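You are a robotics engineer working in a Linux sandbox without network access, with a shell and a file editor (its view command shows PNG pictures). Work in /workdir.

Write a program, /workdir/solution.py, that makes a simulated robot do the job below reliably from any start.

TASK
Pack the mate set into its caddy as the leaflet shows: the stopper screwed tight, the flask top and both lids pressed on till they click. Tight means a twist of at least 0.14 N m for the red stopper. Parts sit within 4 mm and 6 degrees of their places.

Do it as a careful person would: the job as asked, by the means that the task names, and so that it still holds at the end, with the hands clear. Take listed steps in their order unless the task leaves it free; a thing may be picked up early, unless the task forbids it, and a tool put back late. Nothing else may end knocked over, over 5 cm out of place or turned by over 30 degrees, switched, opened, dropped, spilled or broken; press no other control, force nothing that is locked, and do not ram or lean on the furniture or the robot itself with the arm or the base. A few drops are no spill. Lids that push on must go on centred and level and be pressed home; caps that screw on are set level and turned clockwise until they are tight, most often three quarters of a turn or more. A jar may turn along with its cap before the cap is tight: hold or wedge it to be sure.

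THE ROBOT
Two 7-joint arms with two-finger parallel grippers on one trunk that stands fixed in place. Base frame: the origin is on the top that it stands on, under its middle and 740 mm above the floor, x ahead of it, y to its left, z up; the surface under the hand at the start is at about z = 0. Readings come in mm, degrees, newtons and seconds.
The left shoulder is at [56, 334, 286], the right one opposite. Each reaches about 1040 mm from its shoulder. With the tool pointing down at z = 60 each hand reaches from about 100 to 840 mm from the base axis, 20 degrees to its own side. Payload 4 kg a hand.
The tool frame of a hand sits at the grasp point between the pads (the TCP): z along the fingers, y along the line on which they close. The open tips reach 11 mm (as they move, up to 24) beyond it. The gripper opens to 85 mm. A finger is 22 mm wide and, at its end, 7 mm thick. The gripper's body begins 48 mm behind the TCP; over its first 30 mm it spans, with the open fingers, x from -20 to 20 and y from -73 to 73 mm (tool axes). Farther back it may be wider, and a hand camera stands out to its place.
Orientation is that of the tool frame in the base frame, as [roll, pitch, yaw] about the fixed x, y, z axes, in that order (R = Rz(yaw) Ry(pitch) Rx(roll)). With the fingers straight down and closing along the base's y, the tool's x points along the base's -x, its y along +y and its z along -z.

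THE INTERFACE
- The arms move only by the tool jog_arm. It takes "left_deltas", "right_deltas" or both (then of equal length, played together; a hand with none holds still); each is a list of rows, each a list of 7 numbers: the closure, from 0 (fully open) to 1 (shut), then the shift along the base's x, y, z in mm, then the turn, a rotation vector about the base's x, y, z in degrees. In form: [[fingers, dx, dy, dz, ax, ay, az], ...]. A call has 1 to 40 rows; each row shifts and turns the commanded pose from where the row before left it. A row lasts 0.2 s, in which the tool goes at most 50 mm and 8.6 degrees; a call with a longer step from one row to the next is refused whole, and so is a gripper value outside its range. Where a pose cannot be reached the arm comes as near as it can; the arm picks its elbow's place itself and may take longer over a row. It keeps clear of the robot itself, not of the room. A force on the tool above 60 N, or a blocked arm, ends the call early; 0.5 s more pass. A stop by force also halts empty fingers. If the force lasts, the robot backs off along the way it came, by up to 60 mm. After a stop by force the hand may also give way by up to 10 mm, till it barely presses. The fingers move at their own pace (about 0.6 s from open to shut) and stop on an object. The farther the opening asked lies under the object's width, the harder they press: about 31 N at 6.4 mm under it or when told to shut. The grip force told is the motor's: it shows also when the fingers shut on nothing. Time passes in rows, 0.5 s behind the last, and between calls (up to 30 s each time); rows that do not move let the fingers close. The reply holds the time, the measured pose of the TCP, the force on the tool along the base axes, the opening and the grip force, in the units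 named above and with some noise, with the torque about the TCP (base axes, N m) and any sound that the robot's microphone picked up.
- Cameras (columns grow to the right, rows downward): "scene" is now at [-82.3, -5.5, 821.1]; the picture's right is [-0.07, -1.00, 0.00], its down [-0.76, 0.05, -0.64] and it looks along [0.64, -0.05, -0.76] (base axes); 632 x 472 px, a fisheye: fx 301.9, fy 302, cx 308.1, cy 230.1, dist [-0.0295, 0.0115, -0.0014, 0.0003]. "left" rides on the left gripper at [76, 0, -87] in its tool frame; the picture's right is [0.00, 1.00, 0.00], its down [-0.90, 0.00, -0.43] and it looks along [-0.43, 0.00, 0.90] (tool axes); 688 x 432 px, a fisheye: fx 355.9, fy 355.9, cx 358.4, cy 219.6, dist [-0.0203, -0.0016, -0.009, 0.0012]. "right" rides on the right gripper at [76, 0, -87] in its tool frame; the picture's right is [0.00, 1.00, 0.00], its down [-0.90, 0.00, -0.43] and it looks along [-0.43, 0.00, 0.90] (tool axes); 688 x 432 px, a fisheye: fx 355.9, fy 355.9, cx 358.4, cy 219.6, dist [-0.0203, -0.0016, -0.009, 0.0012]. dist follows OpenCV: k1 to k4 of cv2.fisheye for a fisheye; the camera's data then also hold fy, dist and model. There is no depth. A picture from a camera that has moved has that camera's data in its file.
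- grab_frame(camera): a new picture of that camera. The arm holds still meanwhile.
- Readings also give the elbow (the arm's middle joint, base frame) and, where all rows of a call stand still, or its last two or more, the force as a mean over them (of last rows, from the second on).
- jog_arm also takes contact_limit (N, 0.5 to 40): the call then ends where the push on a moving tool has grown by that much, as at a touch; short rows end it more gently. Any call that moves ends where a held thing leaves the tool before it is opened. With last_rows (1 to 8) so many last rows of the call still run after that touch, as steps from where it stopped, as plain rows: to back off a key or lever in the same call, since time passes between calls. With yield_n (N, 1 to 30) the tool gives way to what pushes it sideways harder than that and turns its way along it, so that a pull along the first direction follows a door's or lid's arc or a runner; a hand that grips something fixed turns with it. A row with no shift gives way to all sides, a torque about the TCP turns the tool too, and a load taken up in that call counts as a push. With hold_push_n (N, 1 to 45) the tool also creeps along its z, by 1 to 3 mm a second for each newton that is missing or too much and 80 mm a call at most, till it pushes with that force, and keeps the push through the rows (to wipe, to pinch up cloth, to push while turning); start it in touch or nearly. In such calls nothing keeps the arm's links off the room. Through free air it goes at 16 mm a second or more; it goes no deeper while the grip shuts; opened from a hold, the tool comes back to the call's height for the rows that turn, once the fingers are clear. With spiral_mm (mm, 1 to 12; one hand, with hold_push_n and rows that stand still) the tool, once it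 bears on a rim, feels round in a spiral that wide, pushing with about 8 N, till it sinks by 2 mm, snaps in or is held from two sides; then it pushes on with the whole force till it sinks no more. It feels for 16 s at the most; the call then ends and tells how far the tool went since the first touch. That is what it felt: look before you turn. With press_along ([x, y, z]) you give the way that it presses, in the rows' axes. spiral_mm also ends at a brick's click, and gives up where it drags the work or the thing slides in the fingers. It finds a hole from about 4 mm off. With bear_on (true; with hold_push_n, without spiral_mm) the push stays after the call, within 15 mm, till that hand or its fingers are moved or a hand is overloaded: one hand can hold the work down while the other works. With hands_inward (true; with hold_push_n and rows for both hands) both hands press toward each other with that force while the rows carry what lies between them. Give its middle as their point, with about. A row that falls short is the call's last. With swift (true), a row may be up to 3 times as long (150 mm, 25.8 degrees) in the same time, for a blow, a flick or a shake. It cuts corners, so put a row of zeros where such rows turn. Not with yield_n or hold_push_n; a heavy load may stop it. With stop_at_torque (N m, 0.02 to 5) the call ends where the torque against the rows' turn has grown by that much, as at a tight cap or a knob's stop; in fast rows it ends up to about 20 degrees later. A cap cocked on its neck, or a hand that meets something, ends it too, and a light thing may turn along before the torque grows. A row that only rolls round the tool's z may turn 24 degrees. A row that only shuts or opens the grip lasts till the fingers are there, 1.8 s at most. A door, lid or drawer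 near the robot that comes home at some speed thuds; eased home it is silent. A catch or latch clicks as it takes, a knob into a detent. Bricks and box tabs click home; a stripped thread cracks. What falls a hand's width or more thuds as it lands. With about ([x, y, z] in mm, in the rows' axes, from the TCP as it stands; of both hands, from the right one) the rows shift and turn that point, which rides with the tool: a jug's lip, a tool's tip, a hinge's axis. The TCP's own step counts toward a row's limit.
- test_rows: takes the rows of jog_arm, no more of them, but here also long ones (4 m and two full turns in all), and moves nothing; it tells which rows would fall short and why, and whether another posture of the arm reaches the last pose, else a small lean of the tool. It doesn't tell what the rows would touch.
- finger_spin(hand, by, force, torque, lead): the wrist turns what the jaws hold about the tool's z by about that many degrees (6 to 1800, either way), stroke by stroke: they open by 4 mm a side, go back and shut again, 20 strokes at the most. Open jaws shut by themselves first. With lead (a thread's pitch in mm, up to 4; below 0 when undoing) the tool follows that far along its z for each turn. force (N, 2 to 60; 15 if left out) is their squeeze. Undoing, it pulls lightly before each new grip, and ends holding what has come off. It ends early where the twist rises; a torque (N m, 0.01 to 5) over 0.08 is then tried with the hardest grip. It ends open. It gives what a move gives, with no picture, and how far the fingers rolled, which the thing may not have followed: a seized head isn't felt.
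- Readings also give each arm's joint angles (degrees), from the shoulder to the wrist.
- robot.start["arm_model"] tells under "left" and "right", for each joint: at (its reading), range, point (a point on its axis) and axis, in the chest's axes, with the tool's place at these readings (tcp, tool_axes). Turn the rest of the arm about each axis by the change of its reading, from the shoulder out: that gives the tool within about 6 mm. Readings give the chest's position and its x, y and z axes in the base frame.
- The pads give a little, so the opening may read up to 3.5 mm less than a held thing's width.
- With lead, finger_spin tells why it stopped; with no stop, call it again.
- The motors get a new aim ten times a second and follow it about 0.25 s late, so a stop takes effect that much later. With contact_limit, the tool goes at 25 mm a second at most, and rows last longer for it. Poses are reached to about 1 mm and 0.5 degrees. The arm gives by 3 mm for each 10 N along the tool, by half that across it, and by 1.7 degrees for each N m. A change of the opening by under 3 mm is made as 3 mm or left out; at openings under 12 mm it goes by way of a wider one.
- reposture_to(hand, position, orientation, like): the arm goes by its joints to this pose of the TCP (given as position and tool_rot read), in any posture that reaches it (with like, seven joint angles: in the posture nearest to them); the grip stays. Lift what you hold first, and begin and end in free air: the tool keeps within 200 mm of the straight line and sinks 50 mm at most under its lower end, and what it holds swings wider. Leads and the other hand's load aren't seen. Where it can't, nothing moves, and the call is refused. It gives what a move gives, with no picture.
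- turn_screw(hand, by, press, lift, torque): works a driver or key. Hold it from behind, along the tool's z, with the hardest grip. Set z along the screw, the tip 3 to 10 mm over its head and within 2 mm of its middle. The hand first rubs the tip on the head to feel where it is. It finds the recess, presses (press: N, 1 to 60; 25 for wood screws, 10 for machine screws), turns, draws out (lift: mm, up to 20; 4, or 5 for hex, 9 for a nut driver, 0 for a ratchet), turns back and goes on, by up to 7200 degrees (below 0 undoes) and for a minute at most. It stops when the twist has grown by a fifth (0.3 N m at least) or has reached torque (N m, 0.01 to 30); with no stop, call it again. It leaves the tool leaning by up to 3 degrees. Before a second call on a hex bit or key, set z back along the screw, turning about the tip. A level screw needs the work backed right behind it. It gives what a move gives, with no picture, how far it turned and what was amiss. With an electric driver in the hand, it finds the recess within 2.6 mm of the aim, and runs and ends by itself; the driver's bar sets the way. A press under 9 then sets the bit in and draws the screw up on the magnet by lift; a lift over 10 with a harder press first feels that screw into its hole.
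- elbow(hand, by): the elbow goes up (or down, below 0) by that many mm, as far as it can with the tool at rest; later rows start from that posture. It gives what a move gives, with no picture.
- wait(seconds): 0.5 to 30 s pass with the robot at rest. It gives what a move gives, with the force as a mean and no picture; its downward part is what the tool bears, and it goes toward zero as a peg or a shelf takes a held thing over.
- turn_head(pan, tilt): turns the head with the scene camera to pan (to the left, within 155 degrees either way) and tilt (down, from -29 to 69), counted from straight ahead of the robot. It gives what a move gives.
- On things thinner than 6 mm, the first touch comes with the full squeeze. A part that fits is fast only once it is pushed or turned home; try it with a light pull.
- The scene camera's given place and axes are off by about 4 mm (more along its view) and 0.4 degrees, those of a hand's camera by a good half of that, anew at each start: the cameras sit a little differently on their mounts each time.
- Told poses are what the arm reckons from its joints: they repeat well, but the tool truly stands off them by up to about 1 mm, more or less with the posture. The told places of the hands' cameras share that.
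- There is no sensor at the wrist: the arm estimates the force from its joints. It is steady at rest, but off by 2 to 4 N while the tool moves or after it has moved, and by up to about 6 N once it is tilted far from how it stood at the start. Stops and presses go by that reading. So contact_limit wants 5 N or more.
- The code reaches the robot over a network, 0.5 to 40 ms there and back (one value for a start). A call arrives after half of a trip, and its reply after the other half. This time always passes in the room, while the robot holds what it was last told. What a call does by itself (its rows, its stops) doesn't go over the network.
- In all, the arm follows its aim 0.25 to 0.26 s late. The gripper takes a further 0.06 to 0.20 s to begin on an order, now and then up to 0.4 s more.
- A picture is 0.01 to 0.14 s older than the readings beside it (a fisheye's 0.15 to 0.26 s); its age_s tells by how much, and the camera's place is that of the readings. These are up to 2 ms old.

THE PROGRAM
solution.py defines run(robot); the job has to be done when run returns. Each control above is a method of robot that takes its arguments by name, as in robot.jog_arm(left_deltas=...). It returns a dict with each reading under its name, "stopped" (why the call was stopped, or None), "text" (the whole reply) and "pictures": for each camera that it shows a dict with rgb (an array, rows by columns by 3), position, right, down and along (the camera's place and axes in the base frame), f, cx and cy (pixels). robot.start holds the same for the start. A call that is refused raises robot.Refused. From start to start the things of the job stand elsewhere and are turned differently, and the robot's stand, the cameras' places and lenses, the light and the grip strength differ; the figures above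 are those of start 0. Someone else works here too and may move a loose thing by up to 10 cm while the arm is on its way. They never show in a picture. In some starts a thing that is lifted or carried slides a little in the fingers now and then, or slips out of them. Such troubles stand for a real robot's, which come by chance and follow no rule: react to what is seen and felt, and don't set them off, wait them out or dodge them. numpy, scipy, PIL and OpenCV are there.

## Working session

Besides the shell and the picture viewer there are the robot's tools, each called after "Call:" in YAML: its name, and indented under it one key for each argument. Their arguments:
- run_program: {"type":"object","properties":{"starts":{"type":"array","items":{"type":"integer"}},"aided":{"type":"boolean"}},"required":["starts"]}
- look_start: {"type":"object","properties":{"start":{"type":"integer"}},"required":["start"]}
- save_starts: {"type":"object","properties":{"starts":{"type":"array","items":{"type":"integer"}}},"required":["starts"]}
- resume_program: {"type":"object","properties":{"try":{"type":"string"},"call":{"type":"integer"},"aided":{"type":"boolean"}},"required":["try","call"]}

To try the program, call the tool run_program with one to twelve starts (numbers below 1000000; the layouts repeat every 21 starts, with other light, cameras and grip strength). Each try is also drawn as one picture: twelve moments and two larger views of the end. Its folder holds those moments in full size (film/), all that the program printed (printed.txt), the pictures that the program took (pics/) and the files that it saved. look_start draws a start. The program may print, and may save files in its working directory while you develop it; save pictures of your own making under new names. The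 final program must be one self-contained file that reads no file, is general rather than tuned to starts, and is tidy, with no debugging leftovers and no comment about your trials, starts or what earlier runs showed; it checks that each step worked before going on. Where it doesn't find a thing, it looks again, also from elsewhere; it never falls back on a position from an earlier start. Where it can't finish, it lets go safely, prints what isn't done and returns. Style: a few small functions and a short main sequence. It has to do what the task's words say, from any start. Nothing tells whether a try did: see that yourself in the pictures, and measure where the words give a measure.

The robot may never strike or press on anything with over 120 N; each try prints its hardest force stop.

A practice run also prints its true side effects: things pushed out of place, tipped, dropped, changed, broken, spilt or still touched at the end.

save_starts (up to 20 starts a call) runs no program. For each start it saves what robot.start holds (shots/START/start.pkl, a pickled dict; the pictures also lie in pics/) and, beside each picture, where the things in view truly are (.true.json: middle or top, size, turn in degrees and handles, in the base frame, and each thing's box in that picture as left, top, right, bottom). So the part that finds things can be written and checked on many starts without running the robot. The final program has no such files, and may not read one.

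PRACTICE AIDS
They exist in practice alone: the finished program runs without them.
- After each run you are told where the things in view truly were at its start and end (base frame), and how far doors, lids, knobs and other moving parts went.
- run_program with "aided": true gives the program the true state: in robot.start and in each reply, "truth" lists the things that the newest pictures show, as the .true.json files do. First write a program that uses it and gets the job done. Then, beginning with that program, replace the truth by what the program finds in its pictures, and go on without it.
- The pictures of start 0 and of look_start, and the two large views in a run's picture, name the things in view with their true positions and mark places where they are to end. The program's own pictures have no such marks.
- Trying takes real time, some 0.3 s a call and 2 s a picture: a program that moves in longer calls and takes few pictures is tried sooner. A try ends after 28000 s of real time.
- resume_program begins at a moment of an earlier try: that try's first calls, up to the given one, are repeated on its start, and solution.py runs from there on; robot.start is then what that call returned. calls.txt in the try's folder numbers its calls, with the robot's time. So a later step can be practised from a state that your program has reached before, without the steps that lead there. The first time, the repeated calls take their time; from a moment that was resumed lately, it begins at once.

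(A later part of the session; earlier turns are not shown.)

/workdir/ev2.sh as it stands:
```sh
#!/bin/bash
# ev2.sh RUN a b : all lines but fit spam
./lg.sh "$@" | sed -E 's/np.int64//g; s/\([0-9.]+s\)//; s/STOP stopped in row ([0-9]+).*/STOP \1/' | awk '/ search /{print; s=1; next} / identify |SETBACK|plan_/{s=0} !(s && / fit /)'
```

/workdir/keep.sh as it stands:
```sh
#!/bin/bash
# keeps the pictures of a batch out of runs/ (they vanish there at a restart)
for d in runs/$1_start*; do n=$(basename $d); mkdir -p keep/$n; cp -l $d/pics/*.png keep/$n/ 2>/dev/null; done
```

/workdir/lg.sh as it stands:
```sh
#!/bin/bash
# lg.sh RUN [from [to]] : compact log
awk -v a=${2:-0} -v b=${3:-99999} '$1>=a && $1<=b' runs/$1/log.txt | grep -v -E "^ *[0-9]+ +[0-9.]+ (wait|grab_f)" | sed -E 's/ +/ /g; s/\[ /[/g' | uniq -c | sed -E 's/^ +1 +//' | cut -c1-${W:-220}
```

Call:
run_program:
  starts: [151,152,153,154,155,156,157,158,159,160,161,162]
  aided: true

```text
start 151: the program ran to its end; ended at 866 s after 465 calls; force stops 0; side effects: none; picture: runs/041_start151/film.png
truly, at the start (base frame, mm): mate caddy middle [436.0, -15.0, 23.0], turned 30.0 degrees; blue flask middle [357.0, -374.0, 91.0], turned -131.0 degrees; green yerba tin middle [401.0, 239.0, 58.0], turned 8.0 degrees; white sugar tin middle [402.0, 356.0, 51.0], turned -145.0 degrees; small gourd middle [339.0, -223.0, 47.0], turned 79.0 degrees; metal straw middle [341.0, 306.0, 92.0], turned 80.0 degrees; straw brush middle [353.0, 362.0, 83.0], turned 80.0 degrees; red stopper middle [543.0, -280.0, 23.0], turned 18.0 degrees; flask top middle [473.0, -378.0, 35.0], turned 90.0 degrees; green tin lid middle [562.0, 402.0, 19.0], turned 46.0 degrees; white tin lid middle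 [498.0, 198.0, 20.0], turned -54.0 degrees; tin board middle [430.0, 321.0, 19.0], turned 80.0 degrees; flask board middle [427.0, -287.0, 4.0], turned 84.0 degrees; mate set leaflet middle [164.0, 48.0, 133.0], turned 91.0 degrees
truly, at the end (base frame, mm): mate caddy middle [436.0, -15.0, 23.0], turned 30.0 degrees; blue flask middle [339.0, -63.0, 95.0], turned -82.0 degrees; green yerba tin middle [399.0, -24.0, 62.0], turned 171.0 degrees; white sugar tin middle [454.0, 13.0, 55.0], turned -67.0 degrees; small gourd middle [522.0, 40.0, 51.0], turned 105.0 degrees; metal straw middle [454.0, -50.0, 96.0], turned 45.0 degrees; straw brush middle [504.0, -18.0, 87.0], turned 45.0 degrees; flask top middle [339.0, -63.0, 179.0], turned 146.0 degrees; green tin lid middle [399.0, -24.0, 116.0], turned -36.0 degrees; white tin lid middle [454.0, 13.0, 101.0], turned -52.0 degrees; sky-blue t-shirt middle [284.0, -573.0, 32.0], its own corners (two of the hem, then the upper outer ends) [[280.0, -494.0, 1.0], [288.0, -566.0, 1.0], [186.0, -622.0, 1.0], [361.0, -518.0, 1.0]], the middle of its top edge [262.0, -657.0, 5.0], 20% lying open
The mate set is packed.
clock 866 real 1645 cpu 99 calls 465 pics 89 MB 224

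start 152: the program ran to its end; ended at 1163 s after 605 calls; force stops 0; side effects: none; picture: runs/041_start152/film.png
truly, at the start (base frame, mm): mate caddy middle [433.0, -37.0, 23.0], turned -148.0 degrees; blue flask middle [758.0, -276.0, 91.0], turned -112.0 degrees; green yerba tin middle [261.0, 170.0, 58.0], turned 49.0 degrees; white sugar tin middle [-25.0, 141.0, 22.0], turned -135.0 degrees; small gourd middle [555.0, -303.0, 47.0], turned 23.0 degrees; metal straw middle [190.0, 87.0, 92.0], turned 138.0 degrees; straw brush middle [149.0, 127.0, 83.0], turned 138.0 degrees; red stopper middle [696.0, -236.0, 23.0], turned 22.0 degrees; flask top middle [714.0, -145.0, 33.0], turned -119.0 degrees; green tin lid middle [385.0, 179.0, 18.0], turned 120.0 degrees; white tin lid middle [228.0, 26.0, 20.0], turned 108.0 degrees; mate set leaflet middle [268.0, -256.0, 133.0], turned 136.0 degrees; flask board middle [670.0, -270.0, 4.0], turned 153.0 degrees; tin board middle [225.0, 170.0, 19.0], turned 138.0 degrees
truly, at the end (base frame, mm): mate caddy middle [433.0, -37.0, 23.0], turned -148.0 degrees; blue flask middle [530.0, 13.0, 95.0], turned -93.0 degrees; green yerba tin middle [471.0, -29.0, 62.0], turned 32.0 degrees; white sugar tin middle [416.0, -67.0, 55.0], turned -165.0 degrees; small gourd middle [350.0, -96.0, 51.0], turned 51.0 degrees; metal straw middle [415.0, -4.0, 96.0], turned 108.0 degrees; straw brush middle [364.0, -37.0, 87.0], turned 96.0 degrees; flask top middle [530.0, 13.0, 179.0], turned -123.0 degrees; green tin lid middle [471.0, -29.0, 116.0], turned 172.0 degrees; white tin lid middle [416.0, -67.0, 101.0], turned 120.0 degrees
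Setback: the green lid has shifted in the fingers
Setback: the green lid has shifted in the fingers
Setback: the green lid has shifted in the fingers
Setback: the brush doesn't seem to sit right
The mate set is packed.
clock 1163 real 2200 cpu 159 calls 605 pics 114 MB 229

start 153: the program ran to its end; ended at 1038 s after 540 calls; force stops 0; side effects: none; picture: runs/041_start153/film.png
truly, at the start (base frame, mm): mate caddy middle [615.0, -215.0, 23.0], turned -110.0 degrees; blue flask middle [685.0, -704.0, 29.0], turned 17.0 degrees; green yerba tin middle [456.0, -48.0, 50.0], turned 48.0 degrees; white sugar tin middle [523.0, 194.0, 51.0], turned 44.0 degrees; small gourd middle [390.0, -494.0, 43.0], turned -37.0 degrees; metal straw middle [464.0, 90.0, 92.0], turned 88.0 degrees; straw brush middle [469.0, 147.0, 83.0], turned 88.0 degrees; red stopper middle [490.0, -451.0, 23.0], turned 146.0 degrees; flask top middle [664.0, -434.0, 32.0], turned -92.0 degrees; green tin lid middle [646.0, 226.0, 20.0], turned -2.0 degrees; white tin lid middle [599.0, 96.0, 22.0], turned 43.0 degrees; tin board middle [550.0, 117.0, 19.0], turned 88.0 degrees; flask board middle [530.0, -490.0, 4.0], turned 90.0 degrees; mate set leaflet middle [257.0, -215.0, 133.0], turned 93.0 degrees
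truly, at the end (base frame, mm): mate caddy middle [615.0, -215.0, 23.0], turned -110.0 degrees; blue flask middle [660.0, -116.0, 95.0], turned 107.0 degrees; green yerba tin middle [639.0, -185.0, 62.0], turned -12.0 degrees; white sugar tin middle [620.0, -249.0, 55.0], turned -2.0 degrees; small gourd middle [585.0, -312.0, 51.0], turned 6.0 degrees; metal straw middle [580.0, -201.0, 96.0], turned 56.0 degrees; straw brush middle [559.0, -257.0, 87.0], turned 47.0 degrees; flask top middle [660.0, -116.0, 179.0], turned -61.0 degrees; green tin lid middle [639.0, -185.0, 116.0], turned -71.0 degrees; white tin lid middle [620.0, -249.0, 101.0], turned 8.0 degrees; sky-blue t-shirt middle [384.0, -773.0, 32.0], its own corners (two of the hem, then the upper outer ends) [[380.0, -694.0, 1.0], [388.0, -766.0, 1.0], [286.0, -822.0, 1.0], [461.0, -718.0, 1.0]], the middle of its top edge [362.0, -857.0, 5.0], 20% lying open
The mate set is packed.
clock 1038 real 1829 cpu 142 calls 540 pics 100 MB 217

start 154: the program ran to its end; ended at 893 s after 488 calls; force stops 0; side effects: none; picture: runs/041_start154/film.png
truly, at the start (base frame, mm): mate caddy middle [509.0, -72.0, 23.0], turned -115.0 degrees; blue flask middle [655.0, -376.0, 91.0], turned 69.0 degrees; green yerba tin middle [415.0, 104.0, 50.0], turned -47.0 degrees; white sugar tin middle [215.0, 185.0, 51.0], turned -62.0 degrees; small gourd middle [530.0, -333.0, 43.0], turned 172.0 degrees; metal straw middle [176.0, 94.0, 92.0], turned 128.0 degrees; straw brush middle [143.0, 141.0, 83.0], turned 127.0 degrees; red stopper middle [591.0, -253.0, 23.0], turned 91.0 degrees; flask top middle [755.0, -277.0, 35.0], turned 30.0 degrees; green tin lid middle [105.0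, 196.0, 22.0], turned -64.0 degrees; white tin lid middle [320.0, 205.0, 22.0], turned -4.0 degrees; mate set leaflet middle [226.0, -210.0, 133.0], turned 140.0 degrees; tin board middle [225.0, 170.0, 19.0], turned 128.0 degrees; flask board middle [650.0, -255.0, 4.0], turned 135.0 degrees
truly, at the end (base frame, mm): mate caddy middle [510.0, -72.0, 23.0], turned -115.0 degrees; blue flask middle [563.0, 21.0, 95.0], turned 113.0 degrees; green yerba tin middle [537.0, -44.0, 62.0], turned -65.0 degrees; white sugar tin middle [512.0, -107.0, 55.0], turned -116.0 degrees; small gourd middle [472.0, -168.0, 51.0], turned -141.0 degrees; metal straw middle [475.0, -55.0, 96.0], turned 81.0 degrees; straw brush middle [452.0, -106.0, 87.0], turned 75.0 degrees; flask top middle [563.0, 21.0, 179.0], turned 65.0 degrees; green tin lid middle [537.0, -44.0, 116.0], turned -120.0 degrees; white tin lid middle [512.0, -107.0, 101.0], turned -49.0 degrees
Setback: the brush doesn't seem to sit right
The mate set is packed.
clock 893 real 1585 cpu 108 calls 488 pics 96 MB 225

start 155: the program ran to its end; ended at 1154 s after 579 calls; force stops 0; side effects: none; picture: runs/041_start155/film.png
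truly, at the start (base frame, mm): mate caddy middle [552.0, 258.0, 23.0], turned 178.0 degrees; blue flask middle [455.0, -23.0, 91.0], turned -108.0 degrees; green yerba tin middle [455.0, 531.0, 58.0], turned -108.0 degrees; white sugar tin middle [491.0, 775.0, 22.0], turned 3.0 degrees; small gourd middle [456.0, 73.0, 47.0], turned 3.0 degrees; metal straw middle [429.0, 582.0, 92.0], turned 90.0 degrees; straw brush middle [431.0, 639.0, 83.0], turned 90.0 degrees; red stopper middle [555.0, 86.0, 23.0], turned 0.0 degrees; flask top middle [541.0, -90.0, 35.0], turned -23.0 degrees; green tin lid middle [661.0, 723.0, 14.0], turned -168.0 degrees; white tin lid middle [602.0, 530.0, 22.0], turned -117.0 degrees; sky-blue t-shirt middle [384.0, -273.0, 32.0], its own corners (two of the hem, then the upper outer ends) [[380.0, -194.0, 1.0], [388.0, -266.0, 1.0], [286.0, -322.0, 1.0], [461.0, -218.0, 1.0]], the middle of its top edge [362.0, -357.0, 5.0], 20% lying open; tin board middle [514.0, 612.0, 19.0], turned 90.0 degrees; mate set leaflet middle [246.0, 383.0, 133.0], turned 87.0 degrees; flask board middle [547.0, 9.0, 4.0], turned 87.0 degrees
truly, at the end (base frame, mm): mate caddy middle [552.0, 258.0, 23.0], turned 178.0 degrees; blue flask middle [660.0, 245.0, 95.0], turned -74.0 degrees; green yerba tin middle [588.0, 246.0, 62.0], turned 169.0 degrees; white sugar tin middle [522.0, 242.0, 55.0], turned -161.0 degrees; small gourd middle [450.0, 257.0, 51.0], turned 27.0 degrees; metal straw middle [556.0, 297.0, 96.0], turned 55.0 degrees; straw brush middle [495.0, 298.0, 87.0], turned 48.0 degrees; flask top middle [660.0, 245.0, 179.0], turned -59.0 degrees; green tin lid middle [588.0, 246.0, 116.0], turned 146.0 degrees; white tin lid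 middle [522.0, 242.0, 101.0], turned -145.0 degrees; mate set leaflet middle [246.0, 383.0, 133.0], turned 87.0 degrees
Setback: the stopper isn't where it was
Setback: the white tin slipped out of the fingers
Setback: the white tin doesn't seem to sit right
The mate set is packed.
clock 1154 real 1996 cpu 197 calls 579 pics 109 MB 227

start 156: the program ran to its end; ended at 911 s after 479 calls; force stops 0; side effects: none; picture: runs/041_start156/film.png
truly, at the start (base frame, mm): mate caddy middle [543.0, 200.0, 23.0], turned -152.0 degrees; blue flask middle [932.0, 229.0, 91.0], turned 142.0 degrees; green yerba tin middle [334.0, 140.0, 58.0], turned -115.0 degrees; white sugar tin middle [188.0, 279.0, 51.0], turned 94.0 degrees; small gourd middle [772.0, 203.0, 47.0], turned 89.0 degrees; metal straw middle [270.0, 95.0, 92.0], turned 180.0 degrees; straw brush middle [213.0, 98.0, 83.0], turned 180.0 degrees; red stopper middle [846.0, 265.0, 23.0], turned -60.0 degrees; flask top middle [752.0, 300.0, 31.0], turned -173.0 degrees; green tin lid middle [136.0, 102.0, 21.0], turned 74.0 degrees; white tin lid middle [309.0, 220.0, 22.0], turned 14.0 degrees; mate set leaflet middle [484.0, -104.0, 133.0], turned -168.0 degrees; tin board middle [240.0, 180.0, 19.0], turned -180.0 degrees
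truly, at the end (base frame, mm): mate caddy middle [542.0, 200.0, 23.0], turned -152.0 degrees; blue flask middle [642.0, 244.0, 95.0], turned 95.0 degrees; green yerba tin middle [580.0, 205.0, 62.0], turned 56.0 degrees; white sugar tin middle [524.0, 171.0, 55.0], turned -5.0 degrees; small gourd middle [455.0, 147.0, 51.0], turned 86.0 degrees; metal straw middle [526.0, 233.0, 96.0], turned -138.0 degrees; straw brush middle [472.0, 205.0, 87.0], turned -141.0 degrees; flask top middle [642.0, 244.0, 179.0], turned 166.0 degrees; green tin lid middle [580.0, 205.0, 116.0], turned -9.0 degrees; white tin lid middle [524.0, 171.0, 101.0], turned -76.0 degrees
The mate set is packed.
clock 911 real 1645 cpu 113 calls 479 pics 88 MB 216

start 157: the program ran to its end; ended at 1438 s after 647 calls; force stops 0; side effects: mt flask on the floor; picture: runs/041_start157/film.png
truly, at the start (base frame, mm): mate caddy middle [606.0, 193.0, 23.0], turned -91.0 degrees; blue flask middle [922.0, -41.0, 29.0], turned -179.0 degrees; green yerba tin middle [417.0, 259.0, 50.0], turned -171.0 degrees; white sugar tin middle [145.0, 93.0, 51.0], turned 34.0 degrees; small gourd middle [749.0, 98.0, 47.0], turned -176.0 degrees; metal straw middle [265.0, 116.0, 92.0], turned -179.0 degrees; straw brush middle [207.0, 118.0, 83.0], turned -179.0 degrees; red stopper middle [869.0, 152.0, 23.0], turned 99.0 degrees; flask top middle [775.0, 319.0, 31.0], turned -92.0 degrees; green tin lid middle [139.0, 252.0, 22.0], turned 107.0 degrees; white tin lid middle [405.0, 82.0, 14.0], turned 44.0 degrees; mate set leaflet middle [458.0, -104.0, 133.0], turned 169.0 degrees; tin board middle [234.0, 201.0, 19.0], turned -179.0 degrees
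truly, at the end (base frame, mm): mate caddy middle [606.0, 193.0, 23.0], turned -91.0 degrees; blue flask middle [353.0, 604.0, -657.0], turned -129.0 degrees; green yerba tin middle [417.0, 259.0, 50.0], turned -171.0 degrees; white sugar tin middle [145.0, 93.0, 51.0], turned 34.0 degrees; small gourd middle [749.0, 98.0, 47.0], turned -176.0 degrees; metal straw middle [265.0, 116.0, 92.0], turned -179.0 degrees; straw brush middle [207.0, 118.0, 83.0], turned -179.0 degrees; red stopper middle [869.0, 152.0, 23.0], turned 99.0 degrees; flask top middle [775.0, 319.0, 31.0], turned -92.0 degrees; green tin lid middle [139.0, 252.0, 22.0], turned 107.0 degrees; white tin lid middle [405.0, 82.0, 14.0], turned 44.0 degrees
Setback: the flask slipped out of the fingers
Setback: the flask isn't where it was
Setback: the flask isn't where it was
Setback: the flask isn't where it was
Setback: the flask isn't where it was
Setback: the flask isn't where it was
Setback: the flask isn't where it was
Setback: the flask isn't where it was
Not done: flask, stopper, flask top, white tin, green tin, green lid, white lid, gourd, straw, brush
clock 1438 real 2191 cpu 292 calls 647 pics 145 MB 283

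start 158: the program ran to its end; ended at 1154 s after 581 calls; force stops 0; side effects: none; picture: runs/041_start158/film.png
truly, at the start (base frame, mm): mate caddy middle [548.0, 147.0, 23.0], turned -72.0 degrees; blue flask middle [204.0, -40.0, 91.0], turned 46.0 degrees; green yerba tin middle [677.0, 316.0, 58.0], turned -113.0 degrees; white sugar tin middle [799.0, 521.0, 22.0], turned 132.0 degrees; small gourd middle [317.0, 23.0, 47.0], turned -72.0 degrees; metal straw middle [654.0, 379.0, 92.0], turned 45.0 degrees; straw brush middle [696.0, 417.0, 83.0], turned 45.0 degrees; red stopper middle [425.0, -22.0, 17.0], turned -16.0 degrees; flask top middle [472.0, -116.0, 31.0], turned 102.0 degrees; green tin lid middle [793.0, 394.0, 22.0], turned -42.0 degrees; white tin lid middle [786.0, 246.0, 22.0], turned -150.0 degrees; flask board middle [311.0, -85.0, 4.0], turned 45.0 degrees; mate set leaflet middle [336.0, 328.0, 133.0], turned 44.0 degrees
truly, at the end (base frame, mm): mate caddy middle [548.0, 147.0, 23.0], turned -72.0 degrees; blue flask middle [523.0, 253.0, 95.0], turned 108.0 degrees; green yerba tin middle [549.0, 185.0, 62.0], turned 20.0 degrees; white sugar tin middle [572.0, 123.0, 55.0], turned 122.0 degrees; small gourd middle [584.0, 52.0, 51.0], turned -73.0 degrees; metal straw middle [510.0, 137.0, 96.0], turned 16.0 degrees; straw brush middle [530.0, 83.0, 87.0], turned 6.0 degrees; flask top middle [523.0, 253.0, 179.0], turned 170.0 degrees; green tin lid middle [549.0, 185.0, 116.0], turned 115.0 degrees; white tin lid middle [572.0, 123.0, 101.0], turned -78.0 degrees; mate set leaflet middle [336.0, 328.0, 133.0], turned 44.0 degrees
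Setback: the white tin doesn't seem to sit right
Setback: the green lid slipped out of the fingers
Setback: the white lid slipped out of the fingers
The mate set is packed.
clock 1154 real 2058 cpu 172 calls 581 pics 109 MB 228

start 159: the program ran to its end; ended at 1158 s after 601 calls; force stops 0; side effects: none; picture: runs/041_start159/film.png
truly, at the start (base frame, mm): mate caddy middle [503.0, 98.0, 23.0], turned -71.0 degrees; blue flask middle [624.0, -242.0, 91.0], turned -50.0 degrees; green yerba tin middle [275.0, 197.0, 58.0], turned -50.0 degrees; white sugar tin middle [296.0, 339.0, 51.0], turned -60.0 degrees; small gourd middle [531.0, -212.0, 47.0], turned 130.0 degrees; metal straw middle [187.0, 159.0, 92.0], turned 135.0 degrees; straw brush middle [149.0, 201.0, 83.0], turned 135.0 degrees; red stopper middle [631.0, -21.0, 18.0], turned -148.0 degrees; flask top middle [727.0, -87.0, 35.0], turned 84.0 degrees; green tin lid middle [369.0, 260.0, 20.0], turned -75.0 degrees; white tin lid middle [211.0, 82.0, 19.0], turned 61.0 degrees; mate set leaflet middle [262.0, -194.0, 133.0], turned 131.0 degrees; tin board middle [226.0, 240.0, 19.0], turned 135.0 degrees
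truly, at the end (base frame, mm): mate caddy middle [503.0, 98.0, 23.0], turned -71.0 degrees; blue flask middle [477.0, 203.0, 95.0], turned 1.0 degrees; green yerba tin middle [503.0, 136.0, 62.0], turned -115.0 degrees; white sugar tin middle [529.0, 74.0, 55.0], turned -66.0 degrees; small gourd middle [542.0, 2.0, 51.0], turned 152.0 degrees; metal straw middle [466.0, 88.0, 96.0], turned 106.0 degrees; straw brush middle [486.0, 33.0, 87.0], turned 79.0 degrees; flask top middle [477.0, 203.0, 179.0], turned 128.0 degrees; green tin lid middle [503.0, 136.0, 116.0], turned 15.0 degrees; white tin lid middle [529.0, 74.0, 101.0], turned 105.0 degrees
Setback: the stopper isn't on the flask
Setback: the white lid isn't where it was
Setback: the brush isn't where it was
Setback: the brush doesn't seem to sit right
The mate set is packed.
clock 1158 real 2039 cpu 150 calls 601 pics 111 MB 225

start 160: the program ran to its end; ended at 975 s after 518 calls; force stops 0; side effects: none; picture: runs/041_start160/film.png
truly, at the start (base frame, mm): mate caddy middle [563.0, 74.0, 23.0], turned -46.0 degrees; blue flask middle [253.0, -96.0, 91.0], turned -178.0 degrees; green yerba tin middle [597.0, 341.0, 58.0], turned 136.0 degrees; white sugar tin middle [757.0, 322.0, 51.0], turned -109.0 degrees; small gourd middle [293.0, 62.0, 47.0], turned 21.0 degrees; metal straw middle [654.0, 379.0, 92.0], turned 45.0 degrees; straw brush middle [696.0, 417.0, 83.0], turned 45.0 degrees; red stopper middle [351.0, -59.0, 23.0], turned -63.0 degrees; flask top middle [411.0, -148.0, 35.0], turned -122.0 degrees; green tin lid middle [855.0, 355.0, 22.0], turned 6.0 degrees; white tin lid middle [747.0, 205.0, 22.0], turned 14.0 degrees; mate set leaflet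 middle [413.0, 416.0, 133.0], turned 51.0 degrees; flask board middle [311.0, -85.0, 4.0], turned 45.0 degrees; tin board middle [735.0, 340.0, 19.0], turned 45.0 degrees
truly, at the end (base frame, mm): mate caddy middle [563.0, 74.0, 23.0], turned -46.0 degrees; blue flask middle [493.0, 157.0, 95.0], turned -128.0 degrees; green yerba tin middle [547.0, 108.0, 62.0], turned -30.0 degrees; white sugar tin middle [596.0, 63.0, 55.0], turned -134.0 degrees; small gourd middle [638.0, 5.0, 51.0], turned 30.0 degrees; metal straw middle [535.0, 50.0, 96.0], turned 12.0 degrees; straw brush middle [576.0, 7.0, 87.0], turned 10.0 degrees; flask top middle [493.0, 157.0, 179.0], turned -93.0 degrees; green tin lid middle [547.0, 108.0, 116.0], turned 105.0 degrees; white tin lid middle [596.0, 63.0, 101.0], turned -5.0 degrees; mate set leaflet middle [413.0, 416.0, 133.0], turned 51.0 degrees
Setback: the brush doesn't seem to sit right
The mate set is packed.
clock 975 real 1744 cpu 120 calls 518 pics 99 MB 240

start 161: the program ran to its end; ended at 826 s after 450 calls; force stops 0; side effects: none; picture: runs/041_start161/film.png
truly, at the start (base frame, mm): mate caddy middle [534.0, 291.0, 23.0], turned 180.0 degrees; blue flask middle [399.0, -94.0, 91.0], turned 0.0 degrees; green yerba tin middle [436.0, 432.0, 50.0], turned -56.0 degrees; white sugar tin middle [428.0, 698.0, 51.0], turned -176.0 degrees; small gourd middle [447.0, 90.0, 47.0], turned 29.0 degrees; metal straw middle [445.0, 580.0, 92.0], turned 90.0 degrees; straw brush middle [448.0, 637.0, 83.0], turned 90.0 degrees; red stopper middle [601.0, -50.0, 23.0], turned -153.0 degrees; flask top middle [497.0, -65.0, 35.0], turned 27.0 degrees; green tin lid middle [626.0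, 718.0, 20.0], turned 148.0 degrees; white tin lid middle [583.0, 515.0, 22.0], turned 33.0 degrees; mate set leaflet middle [253.0, 354.0, 133.0], turned 90.0 degrees; flask board middle [495.0, 8.0, 4.0], turned 95.0 degrees; tin board middle [530.0, 610.0, 19.0], turned 90.0 degrees; sky-blue t-shirt middle [384.0, -273.0, 32.0], its own corners (two of the hem, then the upper outer ends) [[380.0, -194.0, 1.0], [388.0, -266.0, 1.0], [286.0, -322.0, 1.0], [461.0, -218.0, 1.0]], the middle of its top edge [362.0, -357.0, 5.0], 20% lying open
truly, at the end (base frame, mm): mate caddy middle [534.0, 291.0, 23.0], turned 180.0 degrees; blue flask middle [643.0, 281.0, 95.0], turned 45.0 degrees; green yerba tin middle [571.0, 278.0, 62.0], turned -23.0 degrees; white sugar tin middle [505.0, 275.0, 55.0], turned 139.0 degrees; small gourd middle [432.0, 284.0, 51.0], turned 56.0 degrees; metal straw middle [536.0, 329.0, 96.0], turned 61.0 degrees; straw brush middle [475.0, 330.0, 87.0], turned 78.0 degrees; flask top middle [643.0, 281.0, 179.0], turned 58.0 degrees; green tin lid middle [571.0, 278.0, 116.0], turned 94.0 degrees; white tin lid middle [505.0, 275.0, 101.0], turned 6.0 degrees; mate set leaflet middle [253.0, 354.0, 133.0], turned 90.0 degrees
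The mate set is packed.
clock 826 real 1476 cpu 95 calls 450 pics 88 MB 215

start 162: the program ran to its end; ended at 1105 s after 554 calls; force stops 0; side effects: none; picture: runs/041_start162/film.png
truly, at the start (base frame, mm): mate caddy middle [444.0, -36.0, 23.0], turned -157.0 degrees; blue flask middle [212.0, -320.0, 29.0], turned 86.0 degrees; green yerba tin middle [434.0, 296.0, 58.0], turned 128.0 degrees; white sugar tin middle [602.0, 274.0, 22.0], turned -91.0 degrees; small gourd middle [396.0, -346.0, 47.0], turned -111.0 degrees; metal straw middle [331.0, 297.0, 92.0], turned 92.0 degrees; straw brush middle [332.0, 354.0, 83.0], turned 92.0 degrees; red stopper middle [281.0, -214.0, 17.0], turned 105.0 degrees; flask top middle [557.0, -386.0, 31.0], turned 130.0 degrees; green tin lid middle [557.0, 415.0, 18.0], turned 103.0 degrees; white tin lid middle [515.0, 274.0, 22.0], turned -4.0 degrees; tin board middle [415.0, 330.0, 19.0], turned 92.0 degrees; flask board middle [426.0, -297.0, 4.0], turned 88.0 degrees; mate set leaflet middle [163.0, -12.0, 133.0], turned 90.0 degrees
truly, at the end (base frame, mm): mate caddy middle [444.0, -36.0, 23.0], turned -157.0 degrees; blue flask middle [547.0, 0.0, 95.0], turned 131.0 degrees; green yerba tin middle [483.0, -33.0, 62.0], turned -119.0 degrees; white sugar tin middle [423.0, -63.0, 55.0], turned -168.0 degrees; small gourd middle [352.0, -82.0, 51.0], turned -68.0 degrees; metal straw middle [431.0, 0.0, 96.0], turned 144.0 degrees; straw brush middle [374.0, -22.0, 87.0], turned 53.0 degrees; flask top middle [547.0, 0.0, 179.0], turned 168.0 degrees; green tin lid middle [483.0, -33.0, 116.0], turned 53.0 degrees; white tin lid middle [423.0, -63.0, 101.0], turned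 -38.0 degrees; sky-blue t-shirt middle [284.0, -573.0, 32.0], its own corners (two of the hem, then the upper outer ends) [[280.0, -494.0, 1.0], [288.0, -566.0, 1.0], [186.0, -622.0, 1.0], [361.0, -518.0, 1.0]], the middle of its top edge [262.0, -657.0, 5.0], 20% lying open
The mate set is packed.
clock 1105 real 1966 cpu 175 calls 554 pics 102 MB 231
```

```bash
cd /workdir; ./keep.sh 041; for r in 152 155 157 158 159; do echo == $r; grep SETBACK runs/041_start$r/log.txt | head -5; done; W=175 ./ev2.sh 041_start157 85 135 | head -60
```

```text
== 152
 358  767.2 SETBACK the green lid has shifted in the fingers
 366  777.7 SETBACK the green lid has shifted in the fingers
 374  788.3 SETBACK the green lid has shifted in the fingers
 567 1097.8 SETBACK the brush doesn't seem to sit right
== 155
 129  256.3 SETBACK the stopper isn't where it was
 270  624.5 SETBACK the white tin slipped out of the fingers
 356  812.9 SETBACK the white tin doesn't seem to sit right
== 157
 136  325.7 SETBACK the flask slipped out of the fingers
 198  449.7 SETBACK the flask isn't where it was
 253  558.5 SETBACK the flask isn't where it was
 312  663.2 SETBACK the flask isn't where it was
 373  808.5 SETBACK the flask isn't where it was
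== 158
 283  649.9 SETBACK the white tin doesn't seem to sit right
 351  780.4 SETBACK the green lid slipped out of the fingers
 425  917.2 SETBACK the white lid slipped out of the fingers
== 159
 190  380.3 SETBACK the stopper isn't on the flask
 410  847.1 SETBACK the white lid isn't where it was
 532 1049.2 SETBACK the brush isn't where it was
 566 1100.2 SETBACK the brush doesn't seem to sit right
85 188.4 repost look_at>go>travel>hop r p[606.2 106.3 145.8] F[-0.2 2.7 0.8] w85.1 q[26 51 1 67 -41 53 -92]
87 189.4 search caddy v3 [0.62, 0.43, 0.34, 0.31] [605.8 193. 23. ] T0 err[-0.2 0. 0. ] t0 
87 189.4 identify caddy [605.5 192.3 23.3] T0 err[-0.5 -0.7 0.3] t0 share 0.94 like 0.64 mount [-2.2 -0.4 -2.3] [0.12, 0.04, 0.13] 
87 189.4 plan_move flask right (50, 0) h171 cost 2.1 DRAW 
88 215.0 jog_ar move>inspect>look_round>fingers r p[606.1 106.5 145.7] F[-0.1 2.7 0.9] w85.1
89 218.9 repost look_at>go>travel>hop r p[835.9 -40. 153.9] F[0.1 0.8 0.4] w85.1 q[26 60 0 47 21 43 -97]
92 223.0 repost look_at>go>travel>hop r p[835.7 -39.5 154.3] F[0.9 1.3 0. ] w85.1 q[26 60 0 46 20 44 -52]
93 225.9 repost look_at>go>travel>hop r p[835.6 -40.2 153.5] F[-0.3 -0.9 0.8] w85.1 q[26 60 0 46 22 44 -8]
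94 228.9 repost look_at>go>travel>hop r p[835.9 -40.8 154.2] F[-0.2 1.1 -0.6] w85.1 q[25 60 -1 47 22 43 37]
95 231.8 repost look_at>go>travel>hop r p[836. -40.5 153.8] F[0.3 0.4 0.1] w85.1 q[25 60 -1 47 23 43 82]
97 232.8 search flask v2 [0.63, 0.55, 0.42, 0.38] [920.8 -40.7 28.9] T90 err[-1.2 0.3 -0.1] t90 
97 232.8 identify flask [920.4 -40.9 29.3] T90 err[-1.6 0.1 0.3] t90 share 0.92 like 0.62 
97 232.8 plan_move flask right (50, 180) h171 cost 2.1 DRAW 
98 251.4 jog_ar move>drag>reach_for>fingers r p[835.9 -40.4 153.7] F[0.3 0.7 0. ] w50.4
99 254.0 repost reach_for>go>travel>hop r p[828.4 -107.7 69.4] F[-0.8 1.3 -0.2] w50.4 q[10 66 -3 45 -15 47 111]
100 256.8 repost reach_for>go>travel>hop r p[880.1 -179.2 88.6] F[1.7 2.2 0.2] w50.4 q[-5 72 -2 42 -57 52 141]
102 257.8 fit flask v3 share 0.86 [920.6 -41.1 29.1] T90 err[-1.4 -0.1 0.1] t90 
103 259.1 jog_ar move>drag>reach_for>slide r p[891.8 -162.4 72.1] F[1.2 0.9 0.6] w50.4
104 261.8 jog_ar move>drag>reach_for>slide r p[913.3 -129.5 40.7] F[1.4 1. 1.1] w50.4
105 263.4 jog_ar move>drag>reach_for>fingers r p[913. -129.9 41.2] F[2.8 1.8 0.9] w38.1
106 264.7 jog_ar pack>move>drag>slide r p[913.4 -130.5 53.4] F[1.6 1.3 -1.8] w38.1
107 269.4 jog_ar pack>move>drag>slide r p[816.2 -155.1 53.5] F[2.3 0.3 -1.1] w38.1
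108 271.3 jog_ar pack>move>drag>feel r p[816.4 -154.3 41.5] F[0.9 1. 1.7] w37.6 STOP 5
109 272.6 jog_ar move>drag>let_go>fingers r p[816.4 -154.3 41.5] F[0.8 1.1 0.9] w50.4
110 274.5 jog_ar move>drag>let_go>slide r p[783.7 -204.6 87.2] F[0.2 1.9 -0.9] w50.4
110 274.5 plan_move flask right (50, 0) h95 cost 3.4 
111 277.2 jog_ar move>inspect>look_round>fingers r p[783.7 -204.5 87. ] F[0.3 2. -0.8] w85.1
112 279.7 repost look_at>go>travel>hop r p[785.2 -152.8 129.8] F[1.3 0.8 -0.6] w85.1 q[-2 60 -5 53 -37 57 129]
113 282.1 repost look_at>go>travel>hop r p[786.5 -102.2 172.5] F[1. 0.9 -0.3] w85.1 q[13 58 0 39 -12 66 95]
116 286.1 repost look_at>go>travel>hop r p[786.3 -102.7 172.2] F[0.3 0.2 1. ] w85.1 q[13 58 1 40 -13 66 51]
117 289.1 repost look_at>go>travel>hop r p[786.7 -102.3 172.7] F[0.9 0.6 0.5] w85.1 q[13 58 0 39 -12 66 5]
118 292.1 repost look_at>go>travel>hop r p[786.5 -101.8 173. ] F[-0.6 1.3 0.7] w85.1 q[13 58 0 39 -12 66 -40]
119 295.1 repost look_at>go>travel>hop r p[787.1 -102.1 172.7] F[-0.3 1.7 -0.2] w85.1 q[13 58 1 39 -12 66 -84]
121 296.1 search flask v2 [0.68, 0.57, 0.37, 0.35] [827.7 -64.5 30.9] T90 err[-0.3 -0.5 1.9] t90 
121 296.1 identify flask [827.5 -64.3 28.9] T90 err[-0.5 -0.3 -0.1] t90 share 0.89 like 0.68 
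121 296.1 plan_move flask right (50, 0) h95 cost 3.4 
122 300.1 jog_ar move>pick>reach_for>fingers r p[787.2 -102.3 173.1] F[-0.3 1.7 -0.1] w76.5
123 302.5 repost reach_for>go>travel>hop r p[813.9 -124.6 97. ] F[1.5 0.7 -0.4] w76.5 q[0 73 -2 31 -41 70 -73]
125 303.6 fit flask v3 share 0.88 [827.6 -64.3 29.1] T90 err[-0.4 -0.3 0.1] t90 
126 304.9 jog_ar move>pick>reach_for>slide r p[817.6 -108. 78.7] F[0.2 2. -0.4] w76.5
127 307.6 jog_ar move>pick>reach_for>slide r p[824.7 -76.9 40.6] F[0.9 1.2 0.4] w76.5
128 309.1 jog_ar move>pick>reach_for>fingers r p[824.8 -77.2 40.9] F[0.8 1.2 0.4] w57.6
129 310.8 jog_ar pack>move>pick>slide r p[824.8 -76.5 90.4] F[2. 2.1 -2.9] w57.6
131 311.8 measure_grip flask share 0.87 grip [-65.8 -0.2 69.6] was [-65.2 0. 70.8] tilted 0.5 [826.9 -64. 79. ] T90 err[-1.1 -1. 1. ] t90 
132 316.8 repost carry>go>travel>hop r p[843.8 -169.9 288.7] F[0.5 -0.3 -1.8] w57.6 q[2 57 25 49 -85 73 -71]
133 319.3 repost carry>go>travel>hop r p[747.6 -19.3 215.4] F[0.9 1.8 -2.1] w57.6 q[17 58 17 41 -49 74 -81]
134 321.7 repost carry>go>travel>hop r p[694.8 61.7 206. ] F[0.2 1. -2. ] w57.6 q[33 57 12 35 -16 75 -91]
135 323.7 repost carry>go>travel>hop r p[635.7 184.9 241.4] F[0.7 0.4 -2.3] w57.6 q[53 49 12 52 9 52 -85]
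```

```bash
cd /workdir && W=200 ./ev2.sh 041_start157 135 142; sed -n '/^ *136 /p' runs/041_start157/log.txt | cut -c1-400; echo; W=190 ./ev2.sh 041_start152 335 420 | grep -v "travel>hop" | head -48
```

```text
135 323.7 repost carry>go>travel>hop r p[635.7 184.9 241.4] F[0.7 0.4 -2.3] w57.6 q[53 49 12 52 9 52 -85]
136 325.7 repost carry>go>travel>hop r p[483.3 334.5 299.5] F[1.4 1.8 0.2] w0.8 q[72 41 11 68 34 30 -80] STOP stopped (right hand): the held thing left the tool; the commanded pose is now the measured
136 325.7 SETBACK the flask slipped out of the fingers
137 326.9 jog_ar recover>find_again>fingers l p[225.9 614.9 373.6] F[0. -0.5 -1.6] w85.1 HEARD thud
138 328.6 jog_ar recover>find_again>fingers r p[484.4 334. 299.1] F[1.6 0.7 0.3] w85.1
139 332.2 repost sweep>park>travel>hop r p[633.6 -392.4 349.9] F[0.4 0.9 0.7] w85.1 q[7 18 8 84 16 53 -79]
140 335.8 repost sweep>park>travel>hop r p[226.4 -615.7 373.1] F[-0.4 0.2 0.6] w85.1 q[-55 -5 5 100 0 75 -81]
141 339.1 repost look_at>go>travel>hop l p[480. 283.8 339.5] F[-0.5 0.3 -1.6] w85.1 q[4 15 0 83 -3 82 86]
 136  325.7 repost carry>go>travel>hop r p[483.3 334.5 299.5] F[1.4 1.8 0.2] w0.8 q[ 72  41  11  68  34  30 -80] STOP stopped (right hand): the held thing left the tool; the commanded pose is now the measured one HEARD thud, thud
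 136  325.7 SETBACK the flask slipped out of the fingers

340 740.8 search green lid v2 [0.58, 0.37] [386.6 180.4 19.3] T8 err[1.6 1.4 1.3] t10 
340 740.8 identify green lid [386.5 179.7 18.3] T11 err[1.5 0.7 0.3] t10 share 0.75 like 0.56 
340 740.8 plan_move green lid right (0, 0) h42 cost 2.1 
341 745.0 jog_ar move>pick>reach_for>fingers r p[381.2 174.6 106. ] F[-0.6 -0.6 -0.8] w33.5
344 747.6 fit green lid v3 share 0.72 [386.6 179.5 18.1] T10 err[1.6 0.5 0.1] t10 
345 749.0 jog_ar move>pick>reach_for>slide r p[399.6 174.7 95.3] F[0.2 -0.8 -1. ] w33.5
346 751.8 jog_ar move>pick>reach_for>slide r p[391. 176.6 45.7] F[0.6 -2.3 0. ] w33.5
347 753.3 jog_ar move>pick>reach_for>fingers r p[391.2 176.6 46. ] F[0.5 -1.8 0.3] w15.6
348 755.0 jog_ar pack>move>pick>slide r p[390.9 176.8 95.4] F[0.7 -0.4 -1.1] w15.6
350 756.1 measure_grip green lid share 0.82 grip [0.1 0.5 42.7] was [0.8 0. 42.4] tilted 0.2 [386.5 178.5 66.8] T10 err[0.5 -0.5 -1.2] t10 
353 763.5 jog_ar put>insert>line_up>slide r p[471.6 -29.2 189. ] F[-0.8 -1.9 -0.7] w15.6
355 764.5 measure_grip green lid share 0.77 grip [0.1 0.4 42.6] was [0.1 0.5 42.7] tilted 0.3 [471.8 -29. 160.6] T1 err[0.8 -1. -0.4] t1 
355 764.5 fit caddy v1 share 0.98 [434. -37.4 22.8] T0 err[1. -0.4 -0.2] t0 
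355 764.5 fit green tin v1 share 0.00 [471.1 -28.4 61.6] T1 err[0.1 -0.4 -0.4] t0 
356 766.2 jog_ar put>insert>line_up>slide r p[471.9 -28.9 162.3] F[-0.5 0.4 -0.9] w15.6
358 767.2 measure_grip green lid share 0.00 grip [0.1 0.5 42.7] was [0.1 0.5 42.7] tilted 0.0 [472.2 -28.7 133.3] T1 err[1.2 -0.7 -0.7] t1 
358 767.2 SETBACK the green lid has shifted in the fingers
359 769.3 jog_ar recover>slide r p[471.5 -29.1 212.3] F[0. -1.1 -1.2] w15.6
361 774.0 jog_ar put>insert>line_up>slide r p[471.3 -29.1 188.5] F[-0.6 -0.9 -2. ] w15.6
363 775.1 measure_grip green lid share 0.76 grip [0.1 0.4 42.7] was [0.1 0.5 42.7] tilted 0.1 [471.7 -28.8 160.2] T1 err[0.7 -0.8 -0.8] t1 
363 775.1 fit green tin v1 share 0.00 [471.1 -28.4 61.6] T1 err[0.1 -0.4 -0.4] t0 
364 776.7 jog_ar put>insert>line_up>slide r p[471.3 -28.9 162.1] F[-1.7 -1.9 -1.1] w15.6
366 777.7 measure_grip green lid share 0.00 grip [0.1 0.5 42.7] was [0.1 0.5 42.7] tilted 0.0 [471.5 -28.8 133.7] T1 err[0.5 -0.8 -1.3] t1 
366 777.7 SETBACK the green lid has shifted in the fingers
367 779.8 jog_ar recover>slide r p[471.7 -29.4 213.4] F[0.3 -1.4 -1.3] w15.6
369 784.6 jog_ar put>insert>line_up>slide r p[471.8 -29.5 189.1] F[-0.3 -0.7 -0.9] w15.6
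371 785.6 measure_grip green lid share 0.77 grip [0.1 0.4 42.7] was [0.1 0.5 42.7] tilted 0.1 [472.1 -29.2 160.6] T1 err[1.1 -1.2 -0.4] t1 
371 785.6 fit green tin v1 share 0.00 [471.1 -28.4 61.6] T1 err[0.1 -0.4 -0.4] t0 
372 787.2 jog_ar put>insert>line_up>slide r p[471.6 -29. 162.2] F[-0.8 -0.5 -0.9] w15.6
374 788.3 measure_grip green lid share 0.00 grip [0.1 0.5 42.7] was [0.1 0.5 42.7] tilted 0.0 [471.8 -28.8 133.8] T1 err[0.8 -0.8 -0.2] t1 
374 788.3 SETBACK the green lid has shifted in the fingers
375 790.3 jog_ar recover>slide r p[471.6 -28.8 212.6] F[0. -1.3 -0.7] w15.6
379 801.9 measure_grip green lid share 0.79 grip [0.2 0.6 42.5] was [0.1 0.5 42.7] tilted 0.1 [378.1 64.1 104.4] T0 err[1.1 -0.9 -0.6] t0 
380 804.1 jog_ar pack>put>set_aside>slide r p[377.2 64. 62.1] F[-0.8 -1.3 -1. ] w15.6
381 806.1 jog_ar pack>put>set_aside>feel r p[377.5 64.1 41.8] F[1.2 -1.5 0.8] w15.6 STOP 7
382 807.4 jog_ar put>set_aside>let_go>fingers r p[377.5 64.1 41.8] F[1.6 -1.3 0.2] w27.2
383 809.4 jog_ar put>set_aside>let_go>slide r p[378. 63.6 116.9] F[0.7 -0.6 -0.8] w27.2
383 809.4 plan_move green lid left (0, 0) h42 cost 2.1 
386 818.9 jog_ar move>inspect>look_round>fingers l p[225.7 614.9 372.8] F[0.5 -2.3 0.5] w85.2
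394 834.5 search green lid v2 [0.67, 0.36, 0.23] [377.2 63.6 12.8] T0 err[0.2 -1.4 -1.2] t0 
394 834.5 identify green lid [376.8 64.4 12.6] T1 err[-0.2 -0.6 -1.4] t0 share 0.76 like 0.66 
394 834.5 plan_move green lid left (0, 0) h42 cost 2.1 
395 838.8 jog_ar move>pick>reach_for>fingers l p[381. 60.6 97.4] F[-0.4 -1.6 2. ] w34.4
398 840.8 fit green lid v3 share 0.67 [376.7 64.6 12.4] T1 err[-0.3 -0.4 -1.6] t0 
399 842.2 jog_ar move>pick>reach_for>slide l p[376.3 67. 90.8] F[0.4 -1.8 0.3] w34.4
400 845.0 jog_ar move>pick>reach_for>slide l p[376.5 64.1 40.2] F[1.8 -0.7 1. ] w34.4
401 846.5 jog_ar move>pick>reach_for>fingers l p[376.5 64.1 40.3] F[2.1 -0.8 1.4] w15.6
402 848.2 jog_ar pack>move>pick>slide l p[376.4 64.6 90.6] F[-1.5 -1.3 0.4] w15.6
```

```bash
cd /workdir && W=190 ./ev2.sh 041_start159 150 215 | grep -v "travel>hop" | head -48
```

```text
153 320.6 fit stopper v3 share 0.52 [401.9 40.4 16.8] T93 err[-0.1 -0.6 -1.2] t93 
154 322.0 jog_ar move>pick>reach_for>slide r p[366.9 72.9 75. ] F[-1. -2.2 -1.7] w53.9
155 324.7 jog_ar move>pick>reach_for>slide r p[386. 54.8 33.4] F[-0.6 -2.9 -1.7] w53.9
156 326.2 jog_ar move>pick>reach_for>fingers r p[386. 54.9 33.7] F[-0.3 -3.5 -2. ] w35.1
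157 328.0 jog_ar pack>move>pick>slide r p[385.3 55. 83.7] F[0. -1.6 -2.6] w35.1
159 329.0 measure_grip stopper share 0.93 grip [21.9 0.1 33.4] was [22.3 0. 32.5] tilted 1.1 [401.3 40.3 65.9] T92 err[0.3 0.3 -1.1] t93 
163 337.8 jog_ar put>insert>line_up>slide r p[481.8 186.1 246.1] F[0.9 0.4 -2.4] w35.1
165 338.9 measure_grip stopper share 0.82 grip [21.9 0.2 33.2] was [21.9 0.1 33.4] tilted 0.1 [476. 203.1 225.2] T1 err[-2. 1.1 -1.8] t1 
165 338.9 fit flask v1 share 0.94 [475.1 204.1 92.5] T0 err[-0.9 1.1 -2.5] t0 
166 340.4 jog_ar put>insert>line_up>slide r p[480.2 186.5 217.9] F[0.3 0.6 -2.1] w35.1
168 341.4 measure_grip stopper share 0.82 grip [22.1 0.2 33. ] was [21.9 0.1 33.4] tilted 0.2 [474.5 203.5 197.2] T0 err[-2.5 1.5 -1.8] t0 
168 341.4 fit flask v2 share 0.84 [475. 204. 92.8] T0 err[-1. 1. -2.2] t0 
169 342.9 jog_ar put>insert>line_up>slide r p[480.4 186.4 213.7] F[-0.7 0.4 -1. ] w35.1
170 344.5 jog_ar put>insert>lower>feel r p[480.2 186.5 207.6] F[-1.4 -0.5 -0.1] w35.1 STOP 5
171 345.8 jog_ar put>insert>let_go>fingers r p[480.2 186.5 207.6] F[-1.1 -0.5 -0.6] w46.7
172 347.8 jog_ar put>insert>let_go>slide r p[501.6 124.3 243.9] F[-0.8 0.1 -2.3] w46.7
174 348.8 seen_at_seat stopper True True [474.7 203.8 186. ] T1 err[-2.3 1.8 -3. ] t0 like 0.58 off [-0.3 -0.2 0.3] 
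174 348.8 plan_screwing turner left (65, 180) h72 
175 351.5 jog_ar pack>screw>reach_for>fingers r p[501.5 124.5 243.8] F[-0.9 0. -2.4] w75.7
182 367.3 fit caddy v1 share 0.98 [501.5 100.3 21.9] T0 err[-1.5 2.3 -1.1] t0 
182 367.3 fit flask v1 share 0.96 [474.5 204. 93.4] T0 err[-2.5 2. -1.6] t0 
183 368.7 jog_ar pack>screw>reach_for>slide r p[435.6 178.1 104.1] F[-2.2 -4.1 -1.3] w75.7
184 371.4 jog_ar pack>screw>reach_for>slide r p[472.3 201.8 83.2] F[-2.9 -2.9 -1.6] w75.7
185 372.9 jog_ar pack>screw>reach_for>fingers r p[472. 202.2 83.5] F[-2.6 -2.2 -0.4] w57.7
186 374.3 jog_ar pack>screw>fingers l p[226. 615.8 372.3] F[0.8 -0.3 1.2] w60.3
190 380.3 fit stopper v1 share 0.40 [475.2 206.7 186.4] T2 err[-1.8 4.7 -2.6] t0 
190 380.3 SETBACK the stopper isn't on the flask
191 381.7 jog_ar recover>let_go>fingers r p[472. 202.1 83.5] F[-1.9 -4. -0.4] w69.6
192 383.5 jog_ar recover>let_go>slide r p[415.1 164.8 115.1] F[0.7 -3.7 -0.9] w69.6
192 383.5 plan_move stopper left (0, 0) h38 cost 2.2 
197 395.7 jog_ar move>inspect>look_round>fingers l p[473.9 206.2 271.2] F[-1. 0.3 -0.3] w85.3
204 405.2 fit caddy v2 share 0.93 [502.8 97.4 21.9] T0 err[-0.2 -0.6 -1.1] t0 
204 405.2 seen_at_seat stopper True True [476.8 201.5 186.9] T0 err[-0.2 -0.5 -2.1] t0 like 0.70 off [-0.2 0.5 0.6] 
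204 405.2 plan_screwing turner left (55, 180) h67 
207 412.9 jog_ar pack>screw>reach_for>fingers r p[225.8 -615.3 372.8] F[0.5 -0.8 -0.9] w76.8
212 423.4 fit caddy v1 share 0.98 [502.1 99.8 22. ] T0 err[-0.9 1.8 -1. ] t0 
212 423.4 fit flask v1 share 0.97 [474.9 203.5 93.5] T0 err[-2.1 1.5 -1.5] t0 
213 424.8 jog_ar pack>screw>reach_for>slide r p[430.6 173.4 106.4] F[0.4 -0.9 -0.3] w76.8
214 427.5 jog_ar pack>screw>reach_for>slide r p[464.2 196. 78.4] F[-1.5 -3.7 -1.9] w76.8
215 429.4 jog_ar pack>screw>reach_for>fingers r p[463.7 196.1 78.4] F[-1.6 -2.5 -0.4] w58.0
```

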